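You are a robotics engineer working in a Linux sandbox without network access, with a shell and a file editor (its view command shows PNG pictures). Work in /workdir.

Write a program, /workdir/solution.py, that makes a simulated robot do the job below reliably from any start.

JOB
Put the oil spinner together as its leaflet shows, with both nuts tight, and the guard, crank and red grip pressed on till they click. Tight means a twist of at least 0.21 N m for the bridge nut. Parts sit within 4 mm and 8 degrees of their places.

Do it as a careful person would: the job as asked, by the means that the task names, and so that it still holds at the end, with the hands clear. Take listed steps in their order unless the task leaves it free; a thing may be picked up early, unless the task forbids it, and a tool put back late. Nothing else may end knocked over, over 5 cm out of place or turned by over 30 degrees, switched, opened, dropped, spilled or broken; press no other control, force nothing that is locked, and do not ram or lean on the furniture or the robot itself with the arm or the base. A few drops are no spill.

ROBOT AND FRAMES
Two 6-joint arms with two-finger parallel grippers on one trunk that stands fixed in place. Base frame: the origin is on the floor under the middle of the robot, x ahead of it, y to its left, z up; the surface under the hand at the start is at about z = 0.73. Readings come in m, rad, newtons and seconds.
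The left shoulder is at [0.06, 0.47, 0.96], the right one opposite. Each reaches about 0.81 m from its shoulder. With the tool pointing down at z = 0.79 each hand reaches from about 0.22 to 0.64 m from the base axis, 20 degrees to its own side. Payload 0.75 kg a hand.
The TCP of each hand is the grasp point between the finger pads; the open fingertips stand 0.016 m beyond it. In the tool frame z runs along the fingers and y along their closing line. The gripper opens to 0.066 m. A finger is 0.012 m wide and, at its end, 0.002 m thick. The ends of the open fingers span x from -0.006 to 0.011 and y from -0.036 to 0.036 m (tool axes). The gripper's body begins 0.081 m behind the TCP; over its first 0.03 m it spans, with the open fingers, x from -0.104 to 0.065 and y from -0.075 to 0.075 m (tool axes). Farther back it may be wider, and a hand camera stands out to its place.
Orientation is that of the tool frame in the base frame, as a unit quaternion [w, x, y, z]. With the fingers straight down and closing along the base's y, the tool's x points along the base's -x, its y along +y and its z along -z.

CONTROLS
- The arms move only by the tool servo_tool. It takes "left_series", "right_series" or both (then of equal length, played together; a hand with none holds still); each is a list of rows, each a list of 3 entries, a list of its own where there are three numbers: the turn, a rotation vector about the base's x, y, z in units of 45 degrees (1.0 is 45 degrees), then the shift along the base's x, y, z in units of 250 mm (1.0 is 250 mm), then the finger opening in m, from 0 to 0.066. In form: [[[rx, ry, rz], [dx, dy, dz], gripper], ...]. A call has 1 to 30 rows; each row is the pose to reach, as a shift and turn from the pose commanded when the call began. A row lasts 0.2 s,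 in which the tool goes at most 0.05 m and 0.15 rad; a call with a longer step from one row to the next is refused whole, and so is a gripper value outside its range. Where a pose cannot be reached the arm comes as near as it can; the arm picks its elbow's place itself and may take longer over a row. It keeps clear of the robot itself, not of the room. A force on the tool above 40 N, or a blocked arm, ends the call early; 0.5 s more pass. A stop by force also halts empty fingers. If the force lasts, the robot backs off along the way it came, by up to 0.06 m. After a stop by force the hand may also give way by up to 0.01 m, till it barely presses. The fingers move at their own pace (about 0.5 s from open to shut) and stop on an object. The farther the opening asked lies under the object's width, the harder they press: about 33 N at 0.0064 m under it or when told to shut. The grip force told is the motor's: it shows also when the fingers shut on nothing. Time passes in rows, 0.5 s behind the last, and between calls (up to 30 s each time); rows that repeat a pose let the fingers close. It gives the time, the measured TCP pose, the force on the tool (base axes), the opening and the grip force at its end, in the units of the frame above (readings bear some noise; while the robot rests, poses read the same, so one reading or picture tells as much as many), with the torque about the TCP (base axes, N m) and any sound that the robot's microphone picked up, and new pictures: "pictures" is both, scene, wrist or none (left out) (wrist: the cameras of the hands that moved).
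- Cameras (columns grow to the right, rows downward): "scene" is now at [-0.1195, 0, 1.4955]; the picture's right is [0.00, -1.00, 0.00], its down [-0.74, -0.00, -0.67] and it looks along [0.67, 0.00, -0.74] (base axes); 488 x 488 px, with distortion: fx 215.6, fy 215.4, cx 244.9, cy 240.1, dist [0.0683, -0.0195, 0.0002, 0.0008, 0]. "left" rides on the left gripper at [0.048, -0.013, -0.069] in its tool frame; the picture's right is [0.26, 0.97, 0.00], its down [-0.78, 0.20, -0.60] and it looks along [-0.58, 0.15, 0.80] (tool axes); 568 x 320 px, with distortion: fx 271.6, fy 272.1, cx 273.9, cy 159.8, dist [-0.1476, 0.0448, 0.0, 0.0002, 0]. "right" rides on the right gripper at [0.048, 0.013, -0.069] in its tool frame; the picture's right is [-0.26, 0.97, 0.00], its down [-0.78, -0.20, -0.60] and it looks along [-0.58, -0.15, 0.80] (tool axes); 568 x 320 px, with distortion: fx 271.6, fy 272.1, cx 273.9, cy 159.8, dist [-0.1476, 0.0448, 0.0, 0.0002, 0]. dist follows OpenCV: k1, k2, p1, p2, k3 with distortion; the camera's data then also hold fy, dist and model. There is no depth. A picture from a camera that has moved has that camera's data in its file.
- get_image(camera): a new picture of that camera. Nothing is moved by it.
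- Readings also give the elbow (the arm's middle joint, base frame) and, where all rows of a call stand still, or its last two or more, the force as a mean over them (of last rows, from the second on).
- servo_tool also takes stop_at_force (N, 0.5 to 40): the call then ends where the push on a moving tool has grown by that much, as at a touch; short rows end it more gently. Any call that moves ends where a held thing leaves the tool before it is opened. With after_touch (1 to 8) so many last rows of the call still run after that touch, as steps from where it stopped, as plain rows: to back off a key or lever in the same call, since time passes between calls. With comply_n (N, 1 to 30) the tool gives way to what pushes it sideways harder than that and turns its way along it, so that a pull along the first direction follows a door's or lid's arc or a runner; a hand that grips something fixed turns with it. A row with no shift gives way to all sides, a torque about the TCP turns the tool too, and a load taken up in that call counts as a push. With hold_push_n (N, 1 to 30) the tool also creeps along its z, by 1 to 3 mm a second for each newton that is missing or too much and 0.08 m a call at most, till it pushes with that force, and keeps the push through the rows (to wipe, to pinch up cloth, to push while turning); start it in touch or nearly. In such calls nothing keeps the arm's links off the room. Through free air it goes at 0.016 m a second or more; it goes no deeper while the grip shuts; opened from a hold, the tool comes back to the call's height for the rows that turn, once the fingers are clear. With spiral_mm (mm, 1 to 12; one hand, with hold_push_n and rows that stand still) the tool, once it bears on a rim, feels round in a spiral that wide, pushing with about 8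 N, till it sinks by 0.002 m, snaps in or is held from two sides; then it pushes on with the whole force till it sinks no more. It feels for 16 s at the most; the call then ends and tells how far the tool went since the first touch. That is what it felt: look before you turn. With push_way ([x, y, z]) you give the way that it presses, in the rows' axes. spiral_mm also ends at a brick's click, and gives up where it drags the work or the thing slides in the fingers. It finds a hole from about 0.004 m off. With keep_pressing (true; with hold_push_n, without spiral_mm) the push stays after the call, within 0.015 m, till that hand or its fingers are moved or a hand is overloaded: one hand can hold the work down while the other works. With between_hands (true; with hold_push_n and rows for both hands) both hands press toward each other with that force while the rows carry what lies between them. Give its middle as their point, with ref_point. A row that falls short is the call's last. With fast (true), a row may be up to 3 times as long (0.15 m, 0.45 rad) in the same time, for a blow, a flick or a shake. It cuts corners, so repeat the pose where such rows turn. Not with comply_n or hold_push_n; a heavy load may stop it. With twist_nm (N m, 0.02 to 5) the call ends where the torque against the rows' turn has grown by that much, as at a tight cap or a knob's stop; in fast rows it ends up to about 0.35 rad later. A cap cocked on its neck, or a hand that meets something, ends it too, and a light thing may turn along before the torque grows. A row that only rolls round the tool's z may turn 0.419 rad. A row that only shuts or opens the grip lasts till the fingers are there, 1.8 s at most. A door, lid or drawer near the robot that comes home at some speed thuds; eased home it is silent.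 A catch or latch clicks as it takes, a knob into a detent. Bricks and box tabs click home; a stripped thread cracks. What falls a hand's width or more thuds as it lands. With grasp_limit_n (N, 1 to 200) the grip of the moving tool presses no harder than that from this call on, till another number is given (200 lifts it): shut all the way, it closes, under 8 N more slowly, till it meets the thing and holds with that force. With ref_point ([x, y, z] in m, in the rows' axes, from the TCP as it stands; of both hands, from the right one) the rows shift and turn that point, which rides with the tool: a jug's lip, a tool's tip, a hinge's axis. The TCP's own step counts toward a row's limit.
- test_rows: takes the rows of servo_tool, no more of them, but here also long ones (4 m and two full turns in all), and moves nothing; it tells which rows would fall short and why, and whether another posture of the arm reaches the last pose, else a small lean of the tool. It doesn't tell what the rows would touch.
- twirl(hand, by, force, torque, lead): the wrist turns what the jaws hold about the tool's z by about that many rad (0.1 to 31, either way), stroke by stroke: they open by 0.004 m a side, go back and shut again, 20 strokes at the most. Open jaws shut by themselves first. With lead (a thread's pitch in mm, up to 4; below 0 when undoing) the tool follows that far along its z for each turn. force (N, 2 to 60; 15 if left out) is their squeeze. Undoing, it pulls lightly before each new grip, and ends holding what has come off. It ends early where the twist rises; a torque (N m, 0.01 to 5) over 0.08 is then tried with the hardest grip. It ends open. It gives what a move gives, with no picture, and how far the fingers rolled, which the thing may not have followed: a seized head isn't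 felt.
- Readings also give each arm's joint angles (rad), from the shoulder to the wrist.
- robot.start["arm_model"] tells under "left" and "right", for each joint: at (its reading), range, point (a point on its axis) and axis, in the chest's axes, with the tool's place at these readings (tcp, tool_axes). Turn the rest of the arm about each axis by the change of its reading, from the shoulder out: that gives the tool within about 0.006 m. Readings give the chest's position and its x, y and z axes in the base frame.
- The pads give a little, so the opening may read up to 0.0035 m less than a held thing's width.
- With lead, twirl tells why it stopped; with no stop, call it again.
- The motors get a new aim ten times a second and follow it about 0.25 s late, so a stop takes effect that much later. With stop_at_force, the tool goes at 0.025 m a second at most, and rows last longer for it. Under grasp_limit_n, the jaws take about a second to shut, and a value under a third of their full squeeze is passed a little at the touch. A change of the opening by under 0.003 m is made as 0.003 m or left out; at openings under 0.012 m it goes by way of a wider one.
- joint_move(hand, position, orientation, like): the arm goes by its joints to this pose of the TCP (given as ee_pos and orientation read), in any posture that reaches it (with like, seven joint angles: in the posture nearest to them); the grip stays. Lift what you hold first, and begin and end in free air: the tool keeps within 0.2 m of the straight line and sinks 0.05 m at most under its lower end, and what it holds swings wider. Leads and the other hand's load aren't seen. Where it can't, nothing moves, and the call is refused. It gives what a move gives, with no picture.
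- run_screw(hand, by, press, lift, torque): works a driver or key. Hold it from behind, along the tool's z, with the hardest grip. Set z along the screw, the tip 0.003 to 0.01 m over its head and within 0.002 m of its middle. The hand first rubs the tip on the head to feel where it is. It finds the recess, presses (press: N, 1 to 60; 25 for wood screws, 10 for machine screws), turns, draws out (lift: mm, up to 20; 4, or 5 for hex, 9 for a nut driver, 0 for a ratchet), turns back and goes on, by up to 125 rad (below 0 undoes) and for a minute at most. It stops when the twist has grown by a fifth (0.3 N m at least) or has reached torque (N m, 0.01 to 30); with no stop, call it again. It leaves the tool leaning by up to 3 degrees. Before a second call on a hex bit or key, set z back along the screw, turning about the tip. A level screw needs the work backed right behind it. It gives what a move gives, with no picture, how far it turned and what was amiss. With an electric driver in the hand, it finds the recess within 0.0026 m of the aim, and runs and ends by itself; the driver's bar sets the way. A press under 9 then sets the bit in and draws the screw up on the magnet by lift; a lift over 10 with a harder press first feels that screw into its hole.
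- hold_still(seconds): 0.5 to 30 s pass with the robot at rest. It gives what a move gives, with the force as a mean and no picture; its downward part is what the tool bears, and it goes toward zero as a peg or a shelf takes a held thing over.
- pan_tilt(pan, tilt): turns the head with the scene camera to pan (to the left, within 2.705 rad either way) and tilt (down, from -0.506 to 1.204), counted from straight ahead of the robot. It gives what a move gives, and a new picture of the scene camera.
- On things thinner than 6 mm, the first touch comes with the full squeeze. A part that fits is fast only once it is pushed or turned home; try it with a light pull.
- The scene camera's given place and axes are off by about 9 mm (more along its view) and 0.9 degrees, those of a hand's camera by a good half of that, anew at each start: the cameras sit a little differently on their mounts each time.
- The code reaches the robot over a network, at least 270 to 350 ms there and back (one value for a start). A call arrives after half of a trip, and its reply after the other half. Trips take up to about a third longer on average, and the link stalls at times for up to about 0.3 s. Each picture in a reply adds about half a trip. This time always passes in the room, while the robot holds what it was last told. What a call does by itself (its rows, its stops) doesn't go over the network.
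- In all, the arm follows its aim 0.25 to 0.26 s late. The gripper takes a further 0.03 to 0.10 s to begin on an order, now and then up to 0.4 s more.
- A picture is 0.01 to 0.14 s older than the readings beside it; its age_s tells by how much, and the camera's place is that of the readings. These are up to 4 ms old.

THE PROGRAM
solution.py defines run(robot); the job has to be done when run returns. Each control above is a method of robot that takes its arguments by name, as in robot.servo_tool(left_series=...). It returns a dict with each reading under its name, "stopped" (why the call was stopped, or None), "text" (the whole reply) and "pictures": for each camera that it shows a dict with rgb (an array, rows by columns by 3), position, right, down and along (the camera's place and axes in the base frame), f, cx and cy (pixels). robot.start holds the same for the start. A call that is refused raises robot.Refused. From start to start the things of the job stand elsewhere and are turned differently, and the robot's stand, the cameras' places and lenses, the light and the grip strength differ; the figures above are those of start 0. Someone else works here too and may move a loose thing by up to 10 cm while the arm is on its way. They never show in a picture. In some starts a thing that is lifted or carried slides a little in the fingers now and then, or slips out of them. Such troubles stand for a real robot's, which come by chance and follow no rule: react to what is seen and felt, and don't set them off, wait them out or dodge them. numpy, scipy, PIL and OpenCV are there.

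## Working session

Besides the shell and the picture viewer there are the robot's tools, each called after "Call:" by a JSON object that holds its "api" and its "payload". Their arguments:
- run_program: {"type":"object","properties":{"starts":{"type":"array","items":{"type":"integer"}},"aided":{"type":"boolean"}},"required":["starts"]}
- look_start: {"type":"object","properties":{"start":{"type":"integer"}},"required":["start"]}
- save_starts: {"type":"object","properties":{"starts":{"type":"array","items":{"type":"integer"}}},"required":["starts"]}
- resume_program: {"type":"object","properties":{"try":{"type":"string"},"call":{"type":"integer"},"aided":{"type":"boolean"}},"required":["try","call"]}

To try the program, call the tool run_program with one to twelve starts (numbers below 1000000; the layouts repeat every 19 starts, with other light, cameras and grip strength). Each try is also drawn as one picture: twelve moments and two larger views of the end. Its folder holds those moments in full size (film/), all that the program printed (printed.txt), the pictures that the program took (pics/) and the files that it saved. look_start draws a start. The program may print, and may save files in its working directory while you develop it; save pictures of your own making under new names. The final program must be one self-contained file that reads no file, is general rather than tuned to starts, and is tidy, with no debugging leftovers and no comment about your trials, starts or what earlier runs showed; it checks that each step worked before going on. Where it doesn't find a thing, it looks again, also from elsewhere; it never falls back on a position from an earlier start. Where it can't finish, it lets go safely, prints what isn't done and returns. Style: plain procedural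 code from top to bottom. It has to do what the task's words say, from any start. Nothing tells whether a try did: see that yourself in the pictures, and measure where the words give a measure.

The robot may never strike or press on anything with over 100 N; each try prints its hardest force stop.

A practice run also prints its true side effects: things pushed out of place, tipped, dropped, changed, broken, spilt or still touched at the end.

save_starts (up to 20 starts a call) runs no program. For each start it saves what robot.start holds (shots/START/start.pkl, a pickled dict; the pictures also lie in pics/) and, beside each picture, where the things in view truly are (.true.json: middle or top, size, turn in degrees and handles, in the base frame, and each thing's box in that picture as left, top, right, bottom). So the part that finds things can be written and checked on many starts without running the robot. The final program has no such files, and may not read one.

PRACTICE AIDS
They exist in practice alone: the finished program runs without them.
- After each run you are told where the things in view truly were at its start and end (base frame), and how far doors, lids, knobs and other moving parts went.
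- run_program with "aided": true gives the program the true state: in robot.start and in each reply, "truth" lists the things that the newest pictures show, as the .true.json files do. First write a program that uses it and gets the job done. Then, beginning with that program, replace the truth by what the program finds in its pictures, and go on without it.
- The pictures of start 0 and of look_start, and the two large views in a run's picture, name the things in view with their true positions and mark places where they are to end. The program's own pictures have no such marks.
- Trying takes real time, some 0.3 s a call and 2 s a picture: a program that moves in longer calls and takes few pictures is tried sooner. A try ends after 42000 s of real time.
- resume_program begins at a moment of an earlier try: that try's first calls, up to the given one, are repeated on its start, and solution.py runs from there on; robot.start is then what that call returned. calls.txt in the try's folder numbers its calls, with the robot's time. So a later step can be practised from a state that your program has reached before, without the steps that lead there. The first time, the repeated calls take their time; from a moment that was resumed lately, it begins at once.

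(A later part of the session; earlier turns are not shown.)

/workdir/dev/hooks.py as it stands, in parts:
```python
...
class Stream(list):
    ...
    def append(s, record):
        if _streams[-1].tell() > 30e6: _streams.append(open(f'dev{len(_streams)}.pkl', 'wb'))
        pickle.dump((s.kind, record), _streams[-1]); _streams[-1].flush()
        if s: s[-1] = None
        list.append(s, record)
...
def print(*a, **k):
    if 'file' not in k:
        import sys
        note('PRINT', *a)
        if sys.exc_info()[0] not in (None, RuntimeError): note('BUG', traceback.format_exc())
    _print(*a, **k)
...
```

View /workdir/runs/034_start141/film.png

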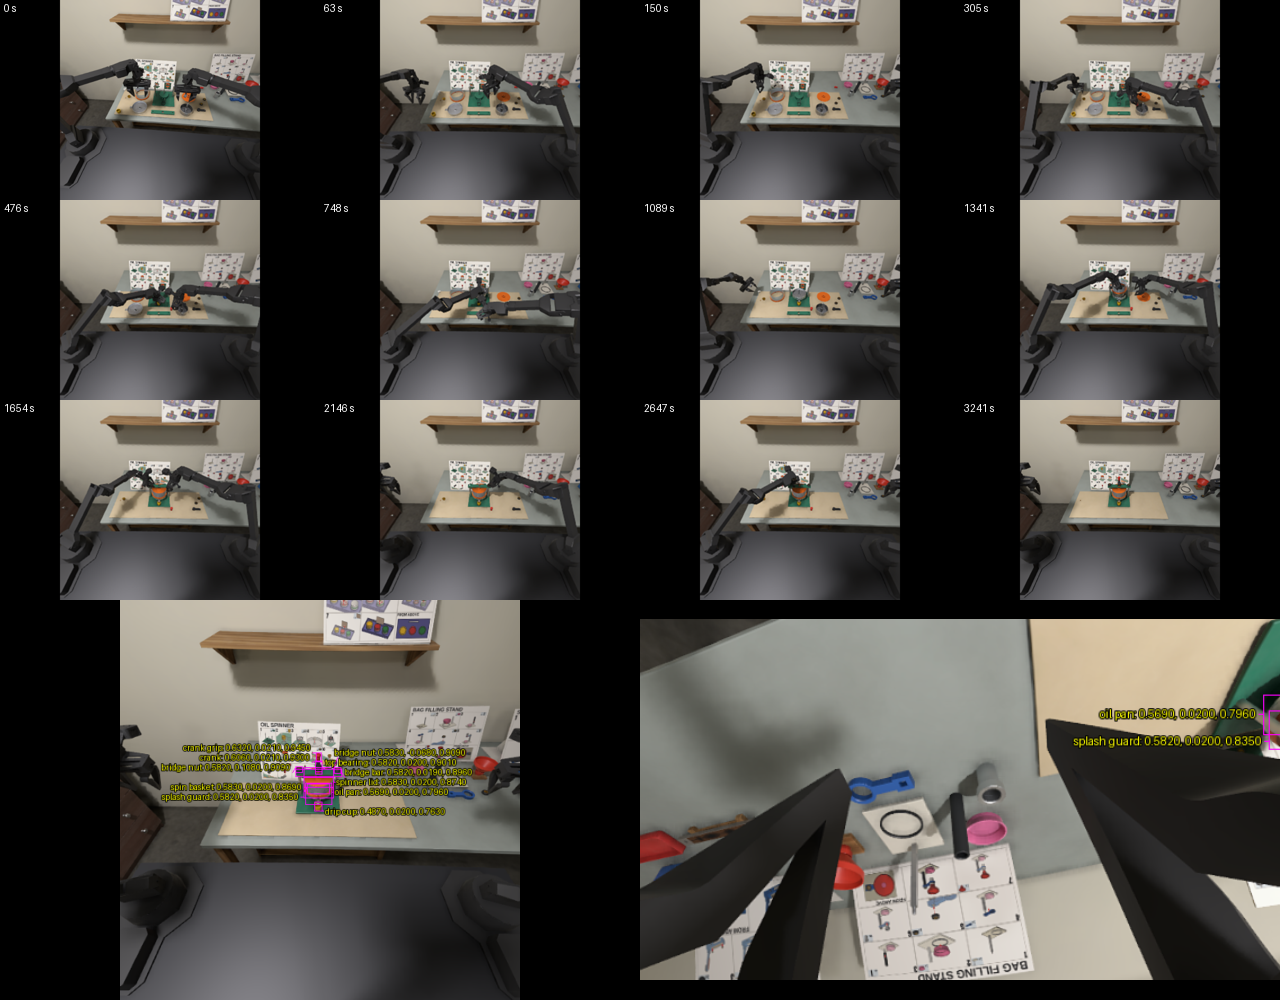

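Call:
{"api": "run_program", "payload": {"starts": [138,139,142,145,146,148,151]}}

```text
start 138: the program ran to its end; ended at 2269 s after 1033 calls; force stops 0; side effects: none; picture: runs/035_start138/film.png
truly, at the start (base frame, m): drip cup middle [0.53, 0.393, 0.75], turned 54.0 degrees; oil pan middle [0.273, 0.198, 0.752], turned 180.0 degrees; thrust bush middle [0.296, 0.407, 0.742], turned -139.0 degrees; spin basket middle [0.268, -0.235, 0.797], turned -90.0 degrees; spinner lid middle [0.443, -0.245, 0.75], turned -90.0 degrees; bridge bar middle [0.238, -0.03, 0.744], turned -90.0 degrees; top bearing middle [0.297, 0.322, 0.748], turned 39.0 degrees; splash guard middle [0.443, 0.195, 0.771], turned -90.0 degrees; bridge nut middle [0.28, -0.412, 0.745], turned 2.0 degrees; bridge nut middle [0.288, -0.467, 0.742], turned -29.0 degrees; crank middle [0.364, -0.384, 0.752], turned -123.0 degrees; crank grip middle [0.349, -0.453, 0.749], turned -114.0 degrees; spinner base middle [0.408, -0.03, 0.827], turned -90.0 degrees; beige work board middle [0.358, -0.03, 0.738], turned -90.0 degrees; spinner leaflet middle [0.658, -0.076, 0.863], turned -85.0 degrees
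truly, at the end (base frame, m): drip cup middle [0.337, -0.03, 0.763], turned 19.0 degrees; oil pan middle [0.42, -0.03, 0.796], turned -90.0 degrees; spin basket middle [0.433, -0.03, 0.869], turned -39.0 degrees; spinner lid middle [0.433, -0.03, 0.874], turned -21.0 degrees; bridge bar middle [0.432, -0.031, 0.896], turned -90.0 degrees; top bearing middle [0.432, -0.03, 0.901], turned -109.0 degrees; splash guard middle [0.433, -0.03, 0.835], turned -151.0 degrees; bridge nut middle [0.433, -0.118, 0.909], turned -46.0 degrees; bridge nut middle [0.433, 0.058, 0.909], turned 116.0 degrees; crank middle [0.456, -0.03, 0.93], turned -89.0 degrees; crank grip middle [0.482, -0.029, 0.945], turned -111.0 degrees; bag spout middle [0.478, -0.555, 0.763], turned -90.0 degrees; spacer sleeve middle [0.533, -0.625, 0.797], turned -90.0 degrees; ring arm middle [0.453, -0.753, 0.738], turned 0.0 degrees
the spinner is put together

start 139: the program ran to its end; ended at 2741 s after 1283 calls; force stops 0; side effects: none; picture: runs/035_start139/film.png
truly, at the start (base frame, m): drip cup middle [0.44, 0.507, 0.749], turned 175.0 degrees; oil pan middle [0.373, 0.298, 0.752], turned -180.0 degrees; thrust bush middle [0.566, 0.414, 0.745], turned -86.0 degrees; spin basket middle [0.355, -0.131, 0.797], turned -123.0 degrees; spinner lid middle [0.543, -0.145, 0.75], turned -90.0 degrees; bridge bar middle [0.316, 0.072, 0.744], turned -98.0 degrees; top bearing middle [0.611, 0.445, 0.748], turned -83.0 degrees; splash guard middle [0.543, 0.295, 0.771], turned -90.0 degrees; bridge nut middle [0.378, -0.253, 0.745], turned 17.0 degrees; bridge nut middle [0.391, -0.335, 0.745], turned 83.0 degrees; crank middle [0.451, -0.317, 0.752], turned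 -177.0 degrees; crank grip middle [0.645, -0.258, 0.741], turned -15.0 degrees; beige work board middle [0.458, 0.07, 0.738], turned -90.0 degrees; spinner base middle [0.509, 0.07, 0.827], turned -90.0 degrees
truly, at the end (base frame, m): drip cup middle [0.436, 0.069, 0.763], turned 82.0 degrees; oil pan middle [0.52, 0.068, 0.796], turned -91.0 degrees; spin basket middle [0.532, 0.069, 0.869], turned -94.0 degrees; spinner lid middle [0.533, 0.068, 0.874], turned -130.0 degrees; bridge bar middle [0.532, 0.068, 0.896], turned -91.0 degrees; top bearing middle [0.532, 0.068, 0.901], turned 139.0 degrees; splash guard middle [0.533, 0.068, 0.835], turned -63.0 degrees; bridge nut middle [0.533, 0.157, 0.909], turned 26.0 degrees; bridge nut middle [0.532, -0.019, 0.909], turned 3.0 degrees; crank middle [0.555, 0.069, 0.93], turned -90.0 degrees; crank grip middle [0.581, 0.069, 0.945], turned -163.0 degrees; bag spout middle [0.578, -0.455, 0.763], turned -90.0 degrees; spacer sleeve middle [0.633, -0.525, 0.797], turned -90.0 degrees; ring arm middle [0.553, -0.652, 0.738], turned 0.0 degrees
the spinner is put together

start 142: the program ran to its end; ended at 2576 s after 1181 calls; force stops 0; side effects: none; picture: runs/035_start142/film.png
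truly, at the start (base frame, m): drip cup middle [0.309, 0.427, 0.751], turned 173.0 degrees; oil pan middle [0.373, 0.298, 0.752], turned -180.0 degrees; thrust bush middle [0.61, 0.437, 0.745], turned -173.0 degrees; spin basket middle [0.347, -0.128, 0.797], turned 100.0 degrees; spinner lid middle [0.527, -0.12, 0.75], turned 2.0 degrees; bridge bar middle [0.338, 0.07, 0.744], turned -90.0 degrees; top bearing middle [0.499, 0.48, 0.748], turned 26.0 degrees; splash guard middle [0.543, 0.295, 0.771], turned -90.0 degrees; bridge nut middle [0.416, -0.229, 0.745], turned -47.0 degrees; bridge nut middle [0.584, -0.318, 0.745], turned -180.0 degrees; crank middle [0.451, -0.29, 0.752], turned -90.0 degrees; crank grip middle [0.538, -0.231, 0.749], turned -104.0 degrees; beige work board middle [0.458, 0.07, 0.738], turned -90.0 degrees; spinner base middle [0.509, 0.07, 0.827], turned -90.0 degrees; spinner leaflet middle [0.756, 0.046, 0.863], turned -88.0 degrees
truly, at the end (base frame, m): drip cup middle [0.436, 0.069, 0.763], turned 136.0 degrees; oil pan middle [0.52, 0.069, 0.796], turned -92.0 degrees; spin basket middle [0.532, 0.069, 0.869], turned 129.0 degrees; spinner lid middle [0.533, 0.07, 0.874], turned 54.0 degrees; bridge bar middle [0.532, 0.069, 0.896], turned -90.0 degrees; top bearing middle [0.532, 0.069, 0.901], turned 45.0 degrees; splash guard middle [0.533, 0.069, 0.835], turned -63.0 degrees; bridge nut middle [0.533, 0.158, 0.909], turned -2.0 degrees; bridge nut middle [0.532, -0.018, 0.909], turned -121.0 degrees; crank middle [0.555, 0.069, 0.93], turned -90.0 degrees; crank grip middle [0.581, 0.069, 0.945], turned -80.0 degrees; bag spout middle [0.578, -0.455, 0.763], turned -90.0 degrees; spacer sleeve middle [0.633, -0.525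, 0.797], turned -90.0 degrees; ring arm middle [0.553, -0.652, 0.738], turned 0.0 degrees
the spinner is put together

start 145: the program ran to its end; ended at 3020 s after 1415 calls; force stops 0; side effects: none; picture: runs/035_start145/film.png
truly, at the start (base frame, m): drip cup middle [0.614, 0.414, 0.751], turned 95.0 degrees; oil pan middle [0.423, 0.248, 0.752], turned 180.0 degrees; thrust bush middle [0.614, 0.36, 0.745], turned 167.0 degrees; spin basket middle [0.418, -0.185, 0.797], turned -90.0 degrees; spinner lid middle [0.593, -0.195, 0.75], turned -90.0 degrees; bridge bar middle [0.358, 0.01, 0.744], turned -94.0 degrees; top bearing middle [0.426, 0.462, 0.743], turned -10.0 degrees; splash guard middle [0.593, 0.245, 0.771], turned -90.0 degrees; bridge nut middle [0.473, -0.287, 0.745], turned 100.0 degrees; bridge nut middle [0.478, -0.404, 0.745], turned 6.0 degrees; crank middle [0.501, -0.34, 0.752], turned -90.0 degrees; crank grip middle [0.639, -0.403, 0.749], turned -72.0 degrees; beige work board middle [0.508, 0.02, 0.738], turned -90.0 degrees; spinner base middle [0.559, 0.02, 0.827], turned -90.0 degrees
truly, at the end (base frame, m): drip cup middle [0.486, 0.019, 0.763], turned 95.0 degrees; oil pan middle [0.569, 0.019, 0.796], turned -91.0 degrees; spin basket middle [0.582, 0.018, 0.869], turned -168.0 degrees; spinner lid middle [0.582, 0.019, 0.874], turned -122.0 degrees; bridge bar middle [0.581, 0.018, 0.896], turned -90.0 degrees; top bearing middle [0.582, 0.018, 0.901], turned 177.0 degrees; splash guard middle [0.582, 0.019, 0.835], turned -167.0 degrees; bridge nut middle [0.582, -0.069, 0.909], turned -176.0 degrees; bridge nut middle [0.583, 0.107, 0.909], turned 60.0 degrees; crank middle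 [0.605, 0.018, 0.93], turned -91.0 degrees; crank grip middle [0.631, 0.018, 0.945], turned 164.0 degrees; bag spout middle [0.628, -0.505, 0.763], turned -90.0 degrees
the spinner is put together

start 146: the program ran to its end; ended at 3154 s after 1371 calls; force stops 0; side effects: none; picture: runs/035_start146/film.png
truly, at the start (base frame, m): drip cup middle [0.517, 0.367, 0.751], turned 151.0 degrees; oil pan middle [0.423, 0.248, 0.752], turned -180.0 degrees; thrust bush middle [0.583, 0.412, 0.745], turned -109.0 degrees; spin basket middle [0.44, -0.172, 0.797], turned 21.0 degrees; spinner lid middle [0.593, -0.195, 0.75], turned -90.0 degrees; bridge bar middle [0.388, 0.02, 0.744], turned -90.0 degrees; top bearing middle [0.44, 0.499, 0.74], turned 119.0 degrees; splash guard middle [0.593, 0.245, 0.771], turned -90.0 degrees; bridge nut middle [0.406, -0.35, 0.745], turned -177.0 degrees; bridge nut middle [0.575, -0.4, 0.745], turned 101.0 degrees; crank middle [0.505, -0.345, 0.752], turned -46.0 degrees; crank grip middle [0.636, -0.338, 0.749], turned 131.0 degrees; beige work board middle [0.508, 0.02, 0.738], turned -90.0 degrees; spinner base middle [0.559, 0.02, 0.827], turned -90.0 degrees
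truly, at the end (base frame, m): drip cup middle [0.487, 0.02, 0.763], turned -178.0 degrees; oil pan middle [0.57, 0.02, 0.796], turned -89.0 degrees; spin basket middle [0.583, 0.02, 0.869], turned 126.0 degrees; spinner lid middle [0.584, 0.02, 0.874], turned -39.0 degrees; bridge bar middle [0.582, 0.019, 0.896], turned -90.0 degrees; top bearing middle [0.582, 0.019, 0.901], turned -4.0 degrees; splash guard middle [0.583, 0.02, 0.835], turned -161.0 degrees; bridge nut middle [0.583, 0.108, 0.909], turned -118.0 degrees; bridge nut middle [0.583, -0.068, 0.909], turned 84.0 degrees; crank middle [0.606, 0.02, 0.93], turned -89.0 degrees; crank grip middle [0.632, 0.02, 0.945], turned -160.0 degrees
pan: the pan is not where it was; looking again
pan: the left arm does not reach so far; looking again
bearing: the bearing did not stay where it was put; looking again
the spinner is put together

start 148: the program ran to its end; ended at 2697 s after 1177 calls; force stops 0; side effects: none; picture: runs/035_start148/film.png
truly, at the start (base frame, m): drip cup middle [0.31, 0.331, 0.751], turned -70.0 degrees; oil pan middle [0.373, 0.198, 0.752], turned -180.0 degrees; thrust bush middle [0.436, 0.31, 0.745], turned -134.0 degrees; spin basket middle [0.368, -0.235, 0.797], turned -90.0 degrees; spinner lid middle [0.549, -0.264, 0.75], turned -171.0 degrees; bridge bar middle [0.338, -0.03, 0.744], turned -90.0 degrees; top bearing middle [0.444, 0.443, 0.74], turned -171.0 degrees; splash guard middle [0.543, 0.195, 0.771], turned -90.0 degrees; bridge nut middle [0.373, -0.335, 0.745], turned 23.0 degrees; bridge nut middle [0.391, -0.444, 0.745], turned 36.0 degrees; crank middle [0.485, -0.388, 0.752], turned 92.0 degrees; crank grip middle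 [0.485, -0.554, 0.741], turned -89.0 degrees; beige work board middle [0.458, -0.03, 0.738], turned -90.0 degrees; spinner base middle [0.509, -0.03, 0.827], turned -90.0 degrees
truly, at the end (base frame, m): drip cup middle [0.438, -0.03, 0.763], turned 0.0 degrees; oil pan middle [0.521, -0.031, 0.796], turned -89.0 degrees; spin basket middle [0.533, -0.03, 0.869], turned -42.0 degrees; spinner lid middle [0.534, -0.031, 0.874], turned -111.0 degrees; bridge bar middle [0.533, -0.031, 0.896], turned -90.0 degrees; top bearing middle [0.533, -0.031, 0.901], turned 146.0 degrees; splash guard middle [0.534, -0.031, 0.835], turned -161.0 degrees; bridge nut middle [0.534, 0.058, 0.909], turned 140.0 degrees; bridge nut middle [0.534, -0.118, 0.909], turned 139.0 degrees; crank middle [0.557, -0.031, 0.93], turned -92.0 degrees; crank grip middle [0.583, -0.032, 0.945], turned 114.0 degrees; bag spout middle [0.578, -0.555, 0.763], turned -90.0 degrees
bearing: the bearing did not stay where it was put; looking again
the spinner is put together

start 151: the program ran to its end; ended at 3034 s after 1387 calls; force stops 0; side effects: none; picture: runs/035_start151/film.png
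truly, at the start (base frame, m): drip cup middle [0.459, 0.407, 0.749], turned -13.0 degrees; oil pan middle [0.423, 0.198, 0.752], turned 180.0 degrees; thrust bush middle [0.574, 0.3, 0.745], turned -33.0 degrees; spin basket middle [0.418, -0.235, 0.797], turned -90.0 degrees; spinner lid middle [0.576, -0.267, 0.75], turned 166.0 degrees; bridge bar middle [0.388, -0.03, 0.744], turned -90.0 degrees; top bearing middle [0.599, 0.445, 0.74], turned 26.0 degrees; splash guard middle [0.593, 0.195, 0.771], turned -90.0 degrees; bridge nut middle [0.428, -0.327, 0.745], turned 158.0 degrees; bridge nut middle [0.512, -0.466, 0.743], turned 65.0 degrees; crank middle [0.54, -0.385, 0.752], turned -95.0 degrees; crank grip middle [0.656, -0.411, 0.749], turned 142.0 degrees; beige work board middle [0.508, -0.03, 0.738], turned -90.0 degrees; spinner base middle [0.558, -0.03, 0.827], turned -90.0 degrees
truly, at the end (base frame, m): drip cup middle [0.485, -0.031, 0.763], turned -131.0 degrees; oil pan middle [0.568, -0.029, 0.796], turned -89.0 degrees; spin basket middle [0.581, -0.029, 0.869], turned -151.0 degrees; spinner lid middle [0.581, -0.029, 0.874], turned 126.0 degrees; bridge bar middle [0.581, -0.03, 0.896], turned -90.0 degrees; top bearing middle [0.581, -0.029, 0.901], turned -16.0 degrees; splash guard middle [0.581, -0.029, 0.835], turned -160.0 degrees; bridge nut middle [0.582, -0.117, 0.909], turned -158.0 degrees; bridge nut middle [0.58, 0.059, 0.909], turned -149.0 degrees; crank middle [0.604, -0.029, 0.93], turned -91.0 degrees; crank grip middle [0.63, -0.03, 0.945], turned 99.0 degrees
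bearing: the bearing did not stay where it was put; looking again
the spinner is put together
```

```bash
cd /workdir; ls runs/035_start146/pics | tail -5; ls runs/035_start146/pics | wc -l; cat > tmp/m.py <<'EOF'
import glob,cv2,numpy as np
ims=[]
for d in sorted(glob.glob('runs/034_*')+glob.glob('runs/035_*')):
    fs=sorted(glob.glob(d+'/pics/*.png'),key=lambda f:int(f.split('/')[-1].split('_')[0]))
    print(d,len(fs),fs[-1])
    im=cv2.imread(fs[-1]); cv2.putText(im,d[-3:],(5,20),0,.7,(0,255,255),2); ims.append(im[:,90:480])
ims+= [ims[0]*0]*(16-len(ims))
cv2.imwrite('tmp/v.png',np.vstack([np.hstack(ims[i:i+4]) for i in range(0,16,4)]))
EOF
python tmp/m.py
```

```text
983_right.png
996_left.json
996_left.png
999_right.json
999_right.png
628
runs/034_start133 249 runs/034_start133/pics/1092_right.png
runs/034_start134 259 runs/034_start134/pics/1231_right.png
runs/034_start135 306 runs/034_start135/pics/1430_right.png
runs/034_start136 268 runs/034_start136/pics/1207_right.png
runs/034_start137 266 runs/034_start137/pics/1187_right.png
runs/034_start140 305 runs/034_start140/pics/1445_right.png
runs/034_start141 316 runs/034_start141/pics/1524_right.png
runs/035_start138 250 runs/035_start138/pics/1094_right.png
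runs/035_start139 280 runs/035_start139/pics/1346_right.png
runs/035_start142 280 runs/035_start142/pics/1245_right.png
runs/035_start145 288 runs/035_start145/pics/1478_right.png
runs/035_start146 314 runs/035_start146/pics/1436_right.png
runs/035_start148 270 runs/035_start148/pics/1240_right.png
runs/035_start151 285 runs/035_start151/pics/1452_right.png
```

View /workdir/tmp/v.png

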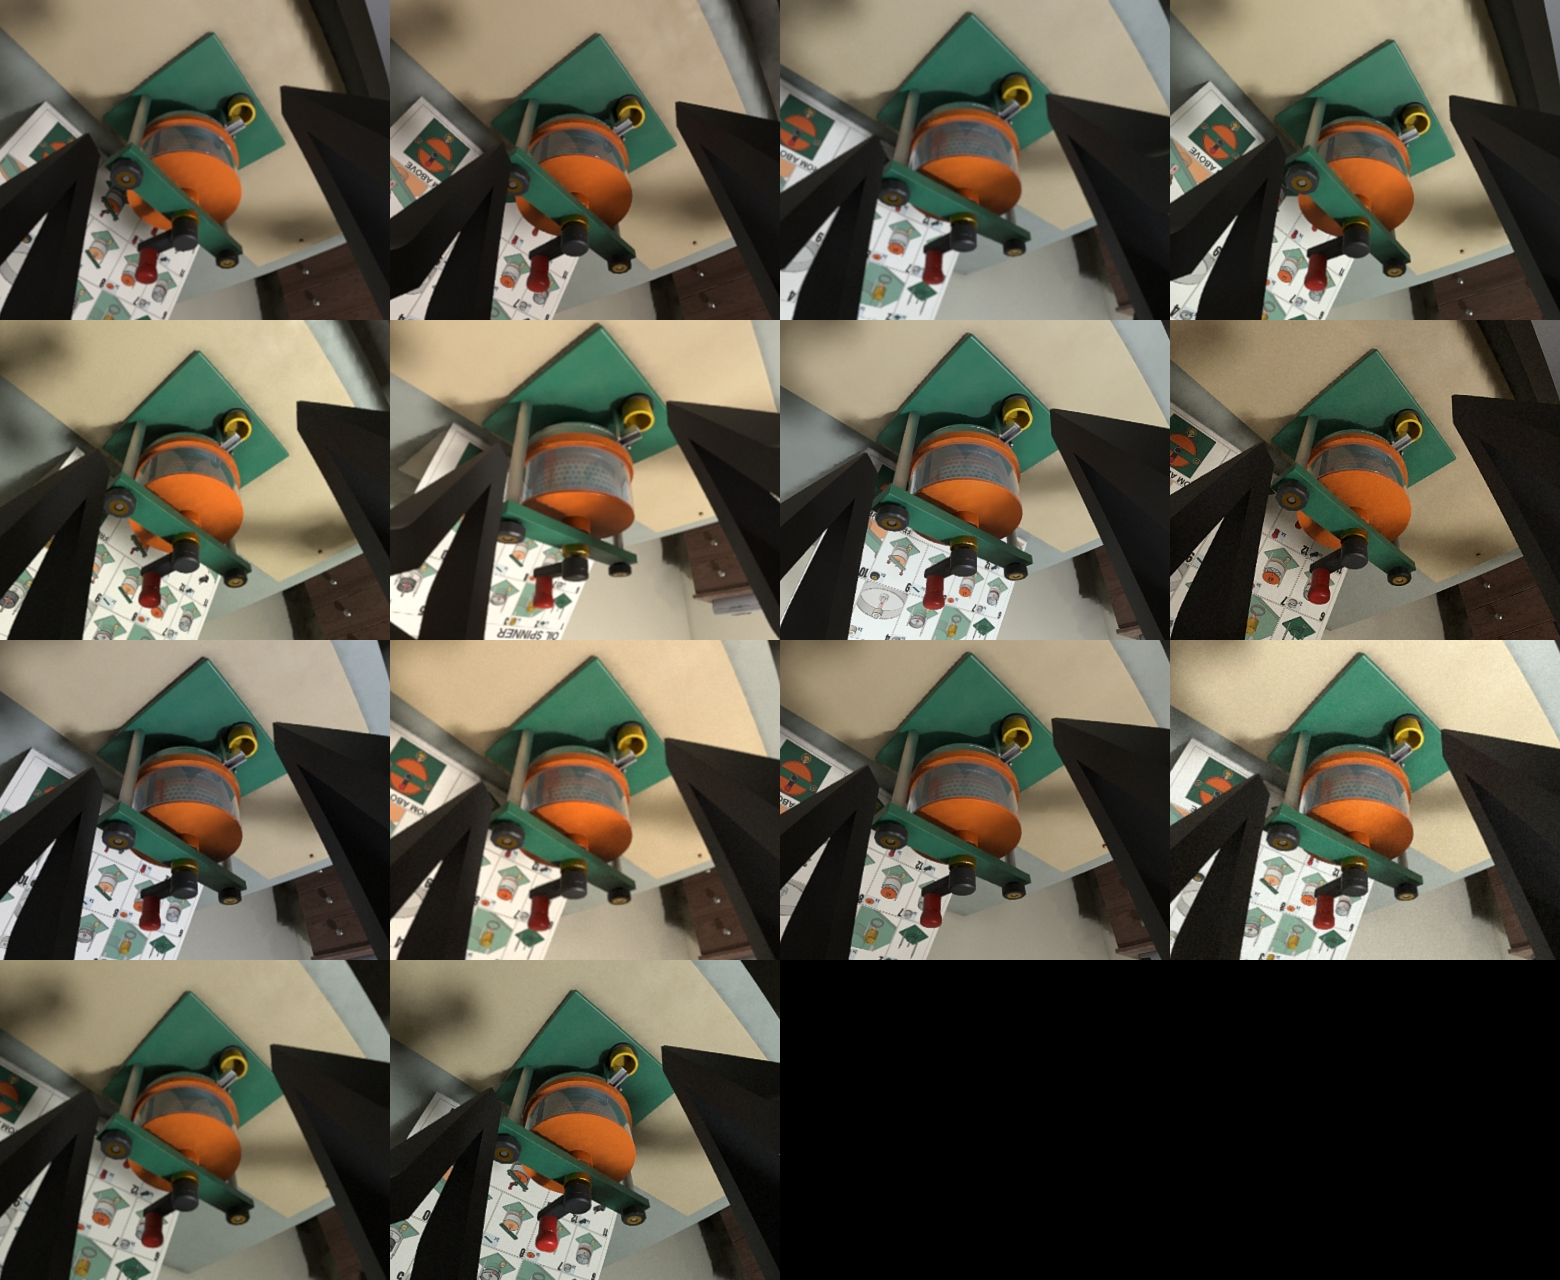

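```bash
cd /workdir; cat > tmp/m.py <<'EOF'
import glob,cv2,numpy as np,sys
d=sys.argv[1]; a,b=int(sys.argv[2]),int(sys.argv[3])
fs=sorted(glob.glob(d+'/pics/*.png'),key=lambda f:int(f.split('/')[-1].split('_')[0]))
ims=[]
for k,f in list(enumerate(fs))[a:b]:
    im=cv2.resize(cv2.imread(f),(227,128),interpolation=cv2.INTER_AREA); cv2.putText(im,f'{k} '+f.split('/')[-1][:-4],(3,12),0,.4,(0,255,255),1); ims.append(im)
ims+= [ims[0]*0]*(-len(ims)%7)
cv2.imwrite('tmp/v.png',np.vstack([np.hstack(ims[i:i+7]) for i in range(0,len(ims),7)]))
EOF
python tmp/m.py runs/035_start146 62 125
```

```text
(no output)
```

View /workdir/tmp/v.png

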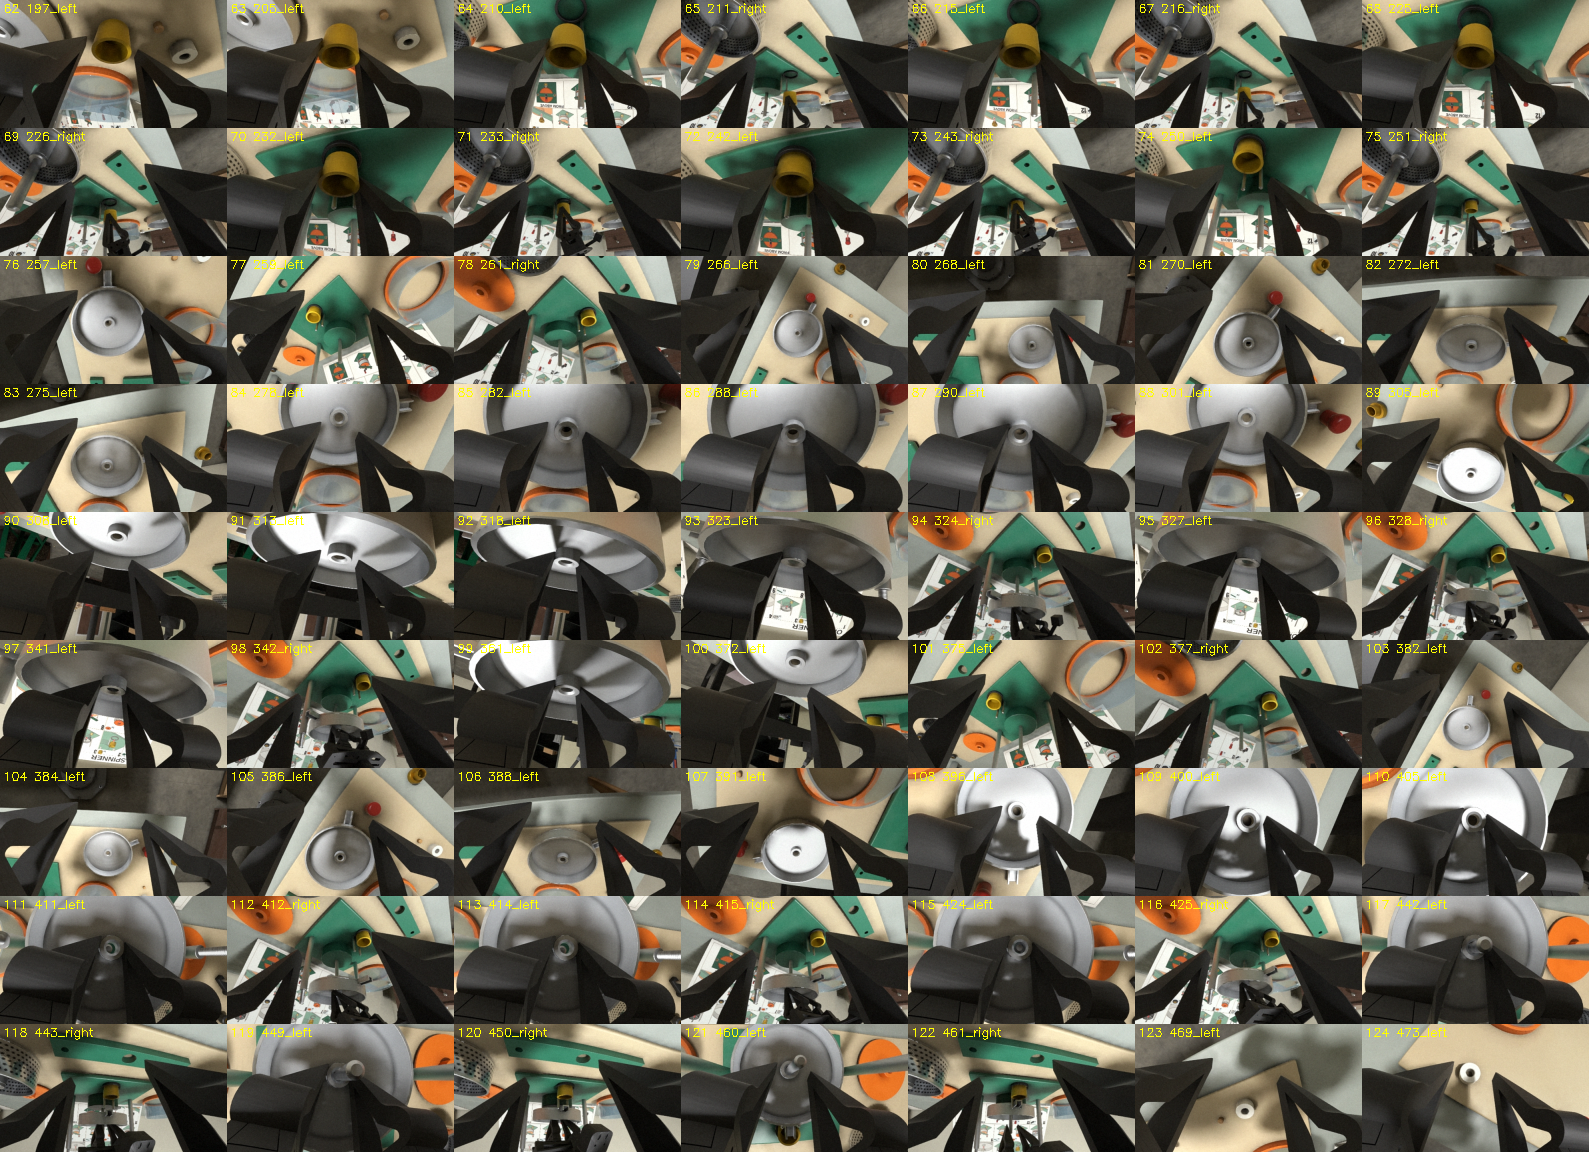

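Call:
{"api": "run_program", "payload": {"starts": [143,144,147,149,150,159,160]}}

```text
start 143: the program ran to its end; ended at 2667 s after 1304 calls; force stops 0; side effects: none; picture: runs/036_start143/film.png
truly, at the start (base frame, m): drip cup middle [0.459, 0.447, 0.751], turned 85.0 degrees; oil pan middle [0.423, 0.248, 0.752], turned -180.0 degrees; thrust bush middle [0.659, 0.355, 0.745], turned 136.0 degrees; spin basket middle [0.42, -0.212, 0.797], turned 10.0 degrees; spinner lid middle [0.594, -0.222, 0.75], turned -67.0 degrees; bridge bar middle [0.404, 0.027, 0.744], turned -91.0 degrees; top bearing middle [0.373, 0.373, 0.748], turned 47.0 degrees; splash guard middle [0.593, 0.245, 0.771], turned -90.0 degrees; bridge nut middle [0.398, -0.305, 0.745], turned -90.0 degrees; bridge nut middle [0.408, -0.389, 0.745], turned 76.0 degrees; crank middle [0.517, -0.355, 0.752], turned -59.0 degrees; crank grip middle [0.624, -0.408, 0.748], turned 93.0 degrees; beige work board middle [0.508, 0.02, 0.738], turned -90.0 degrees; spinner base middle [0.559, 0.02, 0.827], turned -90.0 degrees
truly, at the end (base frame, m): drip cup middle [0.487, 0.019, 0.763], turned -5.0 degrees; oil pan middle [0.57, 0.019, 0.796], turned -90.0 degrees; spin basket middle [0.582, 0.019, 0.869], turned -92.0 degrees; spinner lid middle [0.583, 0.019, 0.874], turned -108.0 degrees; bridge bar middle [0.582, 0.018, 0.896], turned -91.0 degrees; top bearing middle [0.582, 0.019, 0.901], turned 168.0 degrees; splash guard middle [0.583, 0.019, 0.835], turned -162.0 degrees; bridge nut middle [0.583, 0.107, 0.909], turned -147.0 degrees; bridge nut middle [0.582, -0.069, 0.909], turned -12.0 degrees; crank middle [0.605, 0.019, 0.93], turned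 -89.0 degrees; crank grip middle [0.632, 0.02, 0.945], turned 173.0 degrees
basket: the basket is not in its place; looking again
the spinner is put together

start 144: the program ran to its end; ended at 2479 s after 1108 calls; force stops 0; side effects: none; picture: runs/036_start144/film.png
truly, at the start (base frame, m): drip cup middle [0.516, 0.512, 0.748], turned 78.0 degrees; oil pan middle [0.323, 0.298, 0.752], turned 180.0 degrees; thrust bush middle [0.348, 0.463, 0.745], turned 51.0 degrees; spin basket middle [0.318, -0.135, 0.797], turned -90.0 degrees; spinner lid middle [0.505, -0.165, 0.75], turned 3.0 degrees; bridge bar middle [0.288, 0.07, 0.744], turned -90.0 degrees; top bearing middle [0.398, 0.415, 0.748], turned 92.0 degrees; splash guard middle [0.493, 0.295, 0.771], turned -90.0 degrees; bridge nut middle [0.298, -0.272, 0.745], turned 176.0 degrees; bridge nut middle [0.381, -0.367, 0.742], turned -147.0 degrees; crank middle [0.38, -0.288, 0.752], turned 12.0 degrees; crank grip middle [0.566, -0.295, 0.749], turned 176.0 degrees; spinner base middle [0.459, 0.07, 0.827], turned -90.0 degrees; beige work board middle [0.408, 0.07, 0.738], turned -90.0 degrees; spinner leaflet middle [0.699, 0.017, 0.863], turned -93.0 degrees
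truly, at the end (base frame, m): drip cup middle [0.387, 0.071, 0.763], turned -31.0 degrees; oil pan middle [0.47, 0.071, 0.796], turned -90.0 degrees; spin basket middle [0.483, 0.071, 0.869], turned -55.0 degrees; spinner lid middle [0.483, 0.071, 0.874], turned -61.0 degrees; bridge bar middle [0.482, 0.07, 0.896], turned -90.0 degrees; top bearing middle [0.482, 0.071, 0.901], turned -66.0 degrees; splash guard middle [0.483, 0.071, 0.835], turned -130.0 degrees; bridge nut middle [0.483, 0.159, 0.909], turned -157.0 degrees; bridge nut middle [0.483, -0.017, 0.909], turned 2.0 degrees; crank middle [0.506, 0.071, 0.93], turned -91.0 degrees; crank grip middle [0.532, 0.071, 0.945], turned -49.0 degrees; bag spout middle [0.528, -0.455, 0.763], turned -90.0 degrees; spacer sleeve middle [0.583, -0.525, 0.797], turned -90.0 degrees; ring arm middle [0.503, -0.653, 0.738], turned 0.0 degrees
the spinner is put together

start 147: the program ran to its end; ended at 2375 s after 1129 calls; force stops 0; side effects: none; picture: runs/036_start147/film.png
truly, at the start (base frame, m): drip cup middle [0.559, 0.512, 0.748], turned -23.0 degrees; oil pan middle [0.323, 0.298, 0.752], turned -180.0 degrees; thrust bush middle [0.509, 0.398, 0.745], turned 106.0 degrees; spin basket middle [0.318, -0.135, 0.797], turned -90.0 degrees; spinner lid middle [0.493, -0.145, 0.75], turned -90.0 degrees; bridge bar middle [0.288, 0.07, 0.744], turned -90.0 degrees; top bearing middle [0.555, 0.447, 0.748], turned 112.0 degrees; splash guard middle [0.493, 0.295, 0.771], turned -90.0 degrees; bridge nut middle [0.39, -0.224, 0.745], turned -14.0 degrees; bridge nut middle [0.259, -0.336, 0.745], turned 98.0 degrees; crank middle [0.401, -0.29, 0.752], turned -90.0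 degrees; crank grip middle [0.475, -0.311, 0.749], turned -22.0 degrees; beige work board middle [0.408, 0.07, 0.738], turned -90.0 degrees; spinner base middle [0.459, 0.07, 0.827], turned -90.0 degrees; spinner leaflet middle [0.698, 0.2, 0.863], turned -88.0 degrees
truly, at the end (base frame, m): drip cup middle [0.386, 0.07, 0.763], turned -117.0 degrees; oil pan middle [0.47, 0.07, 0.796], turned -89.0 degrees; spin basket middle [0.482, 0.07, 0.869], turned -69.0 degrees; spinner lid middle [0.483, 0.07, 0.874], turned -150.0 degrees; bridge bar middle [0.482, 0.069, 0.896], turned -90.0 degrees; top bearing middle [0.482, 0.07, 0.901], turned 62.0 degrees; splash guard middle [0.483, 0.07, 0.835], turned -140.0 degrees; bridge nut middle [0.483, -0.018, 0.909], turned 39.0 degrees; bridge nut middle [0.483, 0.158, 0.909], turned 171.0 degrees; crank middle [0.505, 0.07, 0.93], turned -89.0 degrees; crank grip middle [0.531, 0.07, 0.945], turned -34.0 degrees; bag spout middle [0.528, -0.455, 0.763], turned -90.0 degrees; spacer sleeve middle [0.583, -0.525, 0.797], turned -90.0 degrees; ring arm middle [0.503, -0.652, 0.738], turned 0.0 degrees
the spinner is put together

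start 149: the program ran to its end; ended at 2565 s after 1129 calls; force stops 0; side effects: none; picture: runs/036_start149/film.png
truly, at the start (base frame, m): drip cup middle [0.321, 0.424, 0.751], turned 26.0 degrees; oil pan middle [0.317, 0.282, 0.752], turned 91.0 degrees; thrust bush middle [0.389, 0.428, 0.745], turned -93.0 degrees; spin basket middle [0.318, -0.185, 0.797], turned -90.0 degrees; spinner lid middle [0.493, -0.195, 0.75], turned -90.0 degrees; bridge bar middle [0.254, 0.079, 0.744], turned -92.0 degrees; top bearing middle [0.419, 0.381, 0.748], turned 83.0 degrees; splash guard middle [0.493, 0.245, 0.771], turned -90.0 degrees; bridge nut middle [0.302, -0.341, 0.745], turned 132.0 degrees; bridge nut middle [0.399, -0.386, 0.745], turned -20.0 degrees; crank middle [0.404, -0.315, 0.752], turned -103.0 degrees; crank grip middle [0.521, -0.388, 0.749], turned -113.0 degrees; spinner base middle [0.459, 0.02, 0.827], turned -90.0 degrees; beige work board middle [0.408, 0.02, 0.738], turned -90.0 degrees; spinner leaflet middle [0.69, -0.071, 0.863], turned -91.0 degrees
truly, at the end (base frame, m): drip cup middle [0.387, 0.019, 0.763], turned 116.0 degrees; oil pan middle [0.47, 0.02, 0.796], turned -90.0 degrees; spin basket middle [0.482, 0.021, 0.869], turned -42.0 degrees; spinner lid middle [0.483, 0.02, 0.874], turned -107.0 degrees; bridge bar middle [0.482, 0.02, 0.896], turned 90.0 degrees; top bearing middle [0.482, 0.02, 0.901], turned -170.0 degrees; splash guard middle [0.483, 0.02, 0.835], turned -40.0 degrees; bridge nut middle [0.482, 0.109, 0.909], turned 15.0 degrees; bridge nut middle [0.483, -0.067, 0.909], turned -83.0 degrees; crank middle [0.505, 0.02, 0.93], turned -92.0 degrees; crank grip middle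 [0.532, 0.019, 0.945], turned 5.0 degrees; bag spout middle [0.528, -0.505, 0.763], turned -90.0 degrees; spacer sleeve middle [0.583, -0.575, 0.797], turned -90.0 degrees; ring arm middle [0.503, -0.703, 0.738], turned 0.0 degrees
guard: the left arm stopped short: stopped in row 5 (left hand): the held thing left the tool; the commanded pose is now the measured one; looking again
the spinner is put together

start 150: the program ran to its end; ended at 2778 s after 1196 calls; force stops 0; side effects: none; picture: runs/036_start150/film.png
truly, at the start (base frame, m): drip cup middle [0.314, 0.457, 0.751], turned -80.0 degrees; oil pan middle [0.373, 0.298, 0.752], turned 180.0 degrees; thrust bush middle [0.415, 0.494, 0.745], turned -28.0 degrees; spin basket middle [0.349, -0.141, 0.797], turned -98.0 degrees; spinner lid middle [0.536, -0.164, 0.75], turned 5.0 degrees; bridge bar middle [0.338, 0.07, 0.744], turned -90.0 degrees; top bearing middle [0.438, 0.442, 0.748], turned 129.0 degrees; splash guard middle [0.543, 0.295, 0.771], turned -90.0 degrees; bridge nut middle [0.483, -0.289, 0.745], turned 1.0 degrees; bridge nut middle [0.301, -0.353, 0.745], turned -145.0 degrees; crank middle [0.398, -0.296, 0.752], turned -172.0 degrees; crank grip middle [0.508, -0.337, 0.749], turned 162.0 degrees; beige work board middle [0.458, 0.07, 0.738], turned -90.0 degrees; spinner base middle [0.509, 0.07, 0.827], turned -90.0 degrees; spinner leaflet middle [0.762, 0.056, 0.863], turned -89.0 degrees
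truly, at the end (base frame, m): drip cup middle [0.435, 0.07, 0.763], turned -88.0 degrees; oil pan middle [0.519, 0.071, 0.796], turned -90.0 degrees; spin basket middle [0.532, 0.071, 0.869], turned -76.0 degrees; spinner lid middle [0.532, 0.071, 0.874], turned 55.0 degrees; bridge bar middle [0.531, 0.07, 0.896], turned -89.0 degrees; top bearing middle [0.531, 0.07, 0.901], turned -139.0 degrees; splash guard middle [0.532, 0.071, 0.835], turned -141.0 degrees; bridge nut middle [0.533, -0.017, 0.909], turned 68.0 degrees; bridge nut middle [0.531, 0.159, 0.909], turned 170.0 degrees; crank middle [0.555, 0.071, 0.93], turned -88.0 degrees; crank grip middle [0.581, 0.072, 0.945], turned -55.0 degrees; bag spout middle [0.578, -0.455, 0.763], turned -90.0 degrees; spacer sleeve middle [0.633, -0.525, 0.797], turned -90.0 degrees; ring arm middle [0.553, -0.653, 0.738], turned 0.0 degrees
the spinner is put together

start 159: the program ran to its end; ended at 2811 s after 1356 calls; force stops 0; side effects: none; picture: runs/036_start159/film.png
truly, at the start (base frame, m): drip cup middle [0.57, 0.49, 0.751], turned 97.0 degrees; oil pan middle [0.423, 0.348, 0.752], turned 180.0 degrees; thrust bush middle [0.519, 0.504, 0.745], turned -142.0 degrees; spin basket middle [0.418, -0.085, 0.797], turned -90.0 degrees; spinner lid middle [0.603, -0.082, 0.75], turned 87.0 degrees; bridge bar middle [0.378, 0.091, 0.744], turned -91.0 degrees; top bearing middle [0.37, 0.492, 0.748], turned 110.0 degrees; splash guard middle [0.593, 0.345, 0.771], turned -90.0 degrees; bridge nut middle [0.423, -0.202, 0.745], turned 93.0 degrees; bridge nut middle [0.411, -0.318, 0.742], turned 74.0 degrees; crank middle [0.502, -0.263, 0.752], turned 140.0 degrees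; crank grip middle [0.634, -0.274, 0.749], turned -90.0 degrees; beige work board middle [0.508, 0.12, 0.738], turned -90.0 degrees; spinner base middle [0.559, 0.12, 0.827], turned -90.0 degrees
truly, at the end (base frame, m): drip cup middle [0.487, 0.12, 0.763], turned 87.0 degrees; oil pan middle [0.57, 0.12, 0.796], turned -91.0 degrees; spin basket middle [0.583, 0.12, 0.869], turned -61.0 degrees; spinner lid middle [0.584, 0.12, 0.874], turned 147.0 degrees; bridge bar middle [0.582, 0.119, 0.896], turned -90.0 degrees; top bearing middle [0.583, 0.12, 0.901], turned -161.0 degrees; splash guard middle [0.583, 0.12, 0.835], turned -63.0 degrees; bridge nut middle [0.583, 0.032, 0.909], turned 173.0 degrees; bridge nut middle [0.583, 0.208, 0.909], turned -127.0 degrees; crank middle [0.606, 0.12, 0.93], turned -90.0 degrees; crank grip middle [0.632, 0.12, 0.945], turned 31.0 degrees
the spinner is put together

start 160: the program ran to its end; ended at 2870 s after 1311 calls; force stops 0; side effects: none; picture: runs/036_start160/film.png
truly, at the start (base frame, m): drip cup middle [0.367, 0.411, 0.751], turned -46.0 degrees; oil pan middle [0.423, 0.248, 0.752], turned 180.0 degrees; thrust bush middle [0.656, 0.448, 0.745], turned 140.0 degrees; spin basket middle [0.418, -0.185, 0.797], turned -90.0 degrees; spinner lid middle [0.597, -0.231, 0.75], turned -2.0 degrees; bridge bar middle [0.388, 0.02, 0.744], turned -90.0 degrees; top bearing middle [0.549, 0.371, 0.748], turned -54.0 degrees; splash guard middle [0.593, 0.245, 0.771], turned -90.0 degrees; bridge nut middle [0.51, -0.34, 0.745], turned -48.0 degrees; bridge nut middle [0.574, -0.383, 0.745], turned -129.0 degrees; crank middle [0.44, -0.327, 0.752], turned 179.0 degrees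; crank grip middle [0.751, -0.392, 0.741], turned -10.0 degrees; beige work board middle [0.508, 0.02, 0.738], turned -90.0 degrees; spinner base middle [0.559, 0.02, 0.827], turned -90.0 degrees
truly, at the end (base frame, m): drip cup middle [0.487, 0.019, 0.763], turned 13.0 degrees; oil pan middle [0.571, 0.019, 0.796], turned -90.0 degrees; spin basket middle [0.583, 0.019, 0.869], turned -166.0 degrees; spinner lid middle [0.584, 0.019, 0.874], turned -32.0 degrees; bridge bar middle [0.582, 0.018, 0.896], turned -90.0 degrees; top bearing middle [0.583, 0.019, 0.901], turned -33.0 degrees; splash guard middle [0.584, 0.019, 0.835], turned -160.0 degrees; bridge nut middle [0.583, 0.107, 0.909], turned 31.0 degrees; bridge nut middle [0.583, -0.069, 0.909], turned -162.0 degrees; crank middle [0.606, 0.019, 0.93], turned -89.0 degrees; crank grip middle [0.632, 0.019, 0.945], turned -80.0 degrees
the spinner is put together
```

```bash
cd /workdir; python tmp/m.py runs/036_start149 112 182; cp tmp/v.png tmp/v1.png; python tmp/m.py runs/036_start143 105 147; grep -n "turns" src/f_plan.py
```

```text
217:    alike = KIT[stand['name']]['turns'] or headings
284:    turns = [(0, yaw) for yaw in YAWS[:None if KIT[name]['turns'] else 1]]
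285:    turns += [(4, yaw @ frame(turn=home[:3, :3])) for yaw in YAWS if home[2, 2] < 0.7]
287:              for tightness, spot in free_spots(name) for cost, turn in turns]
363:        for yaw in YAWS[:None if KIT[name]['turns'] else 1]:
```

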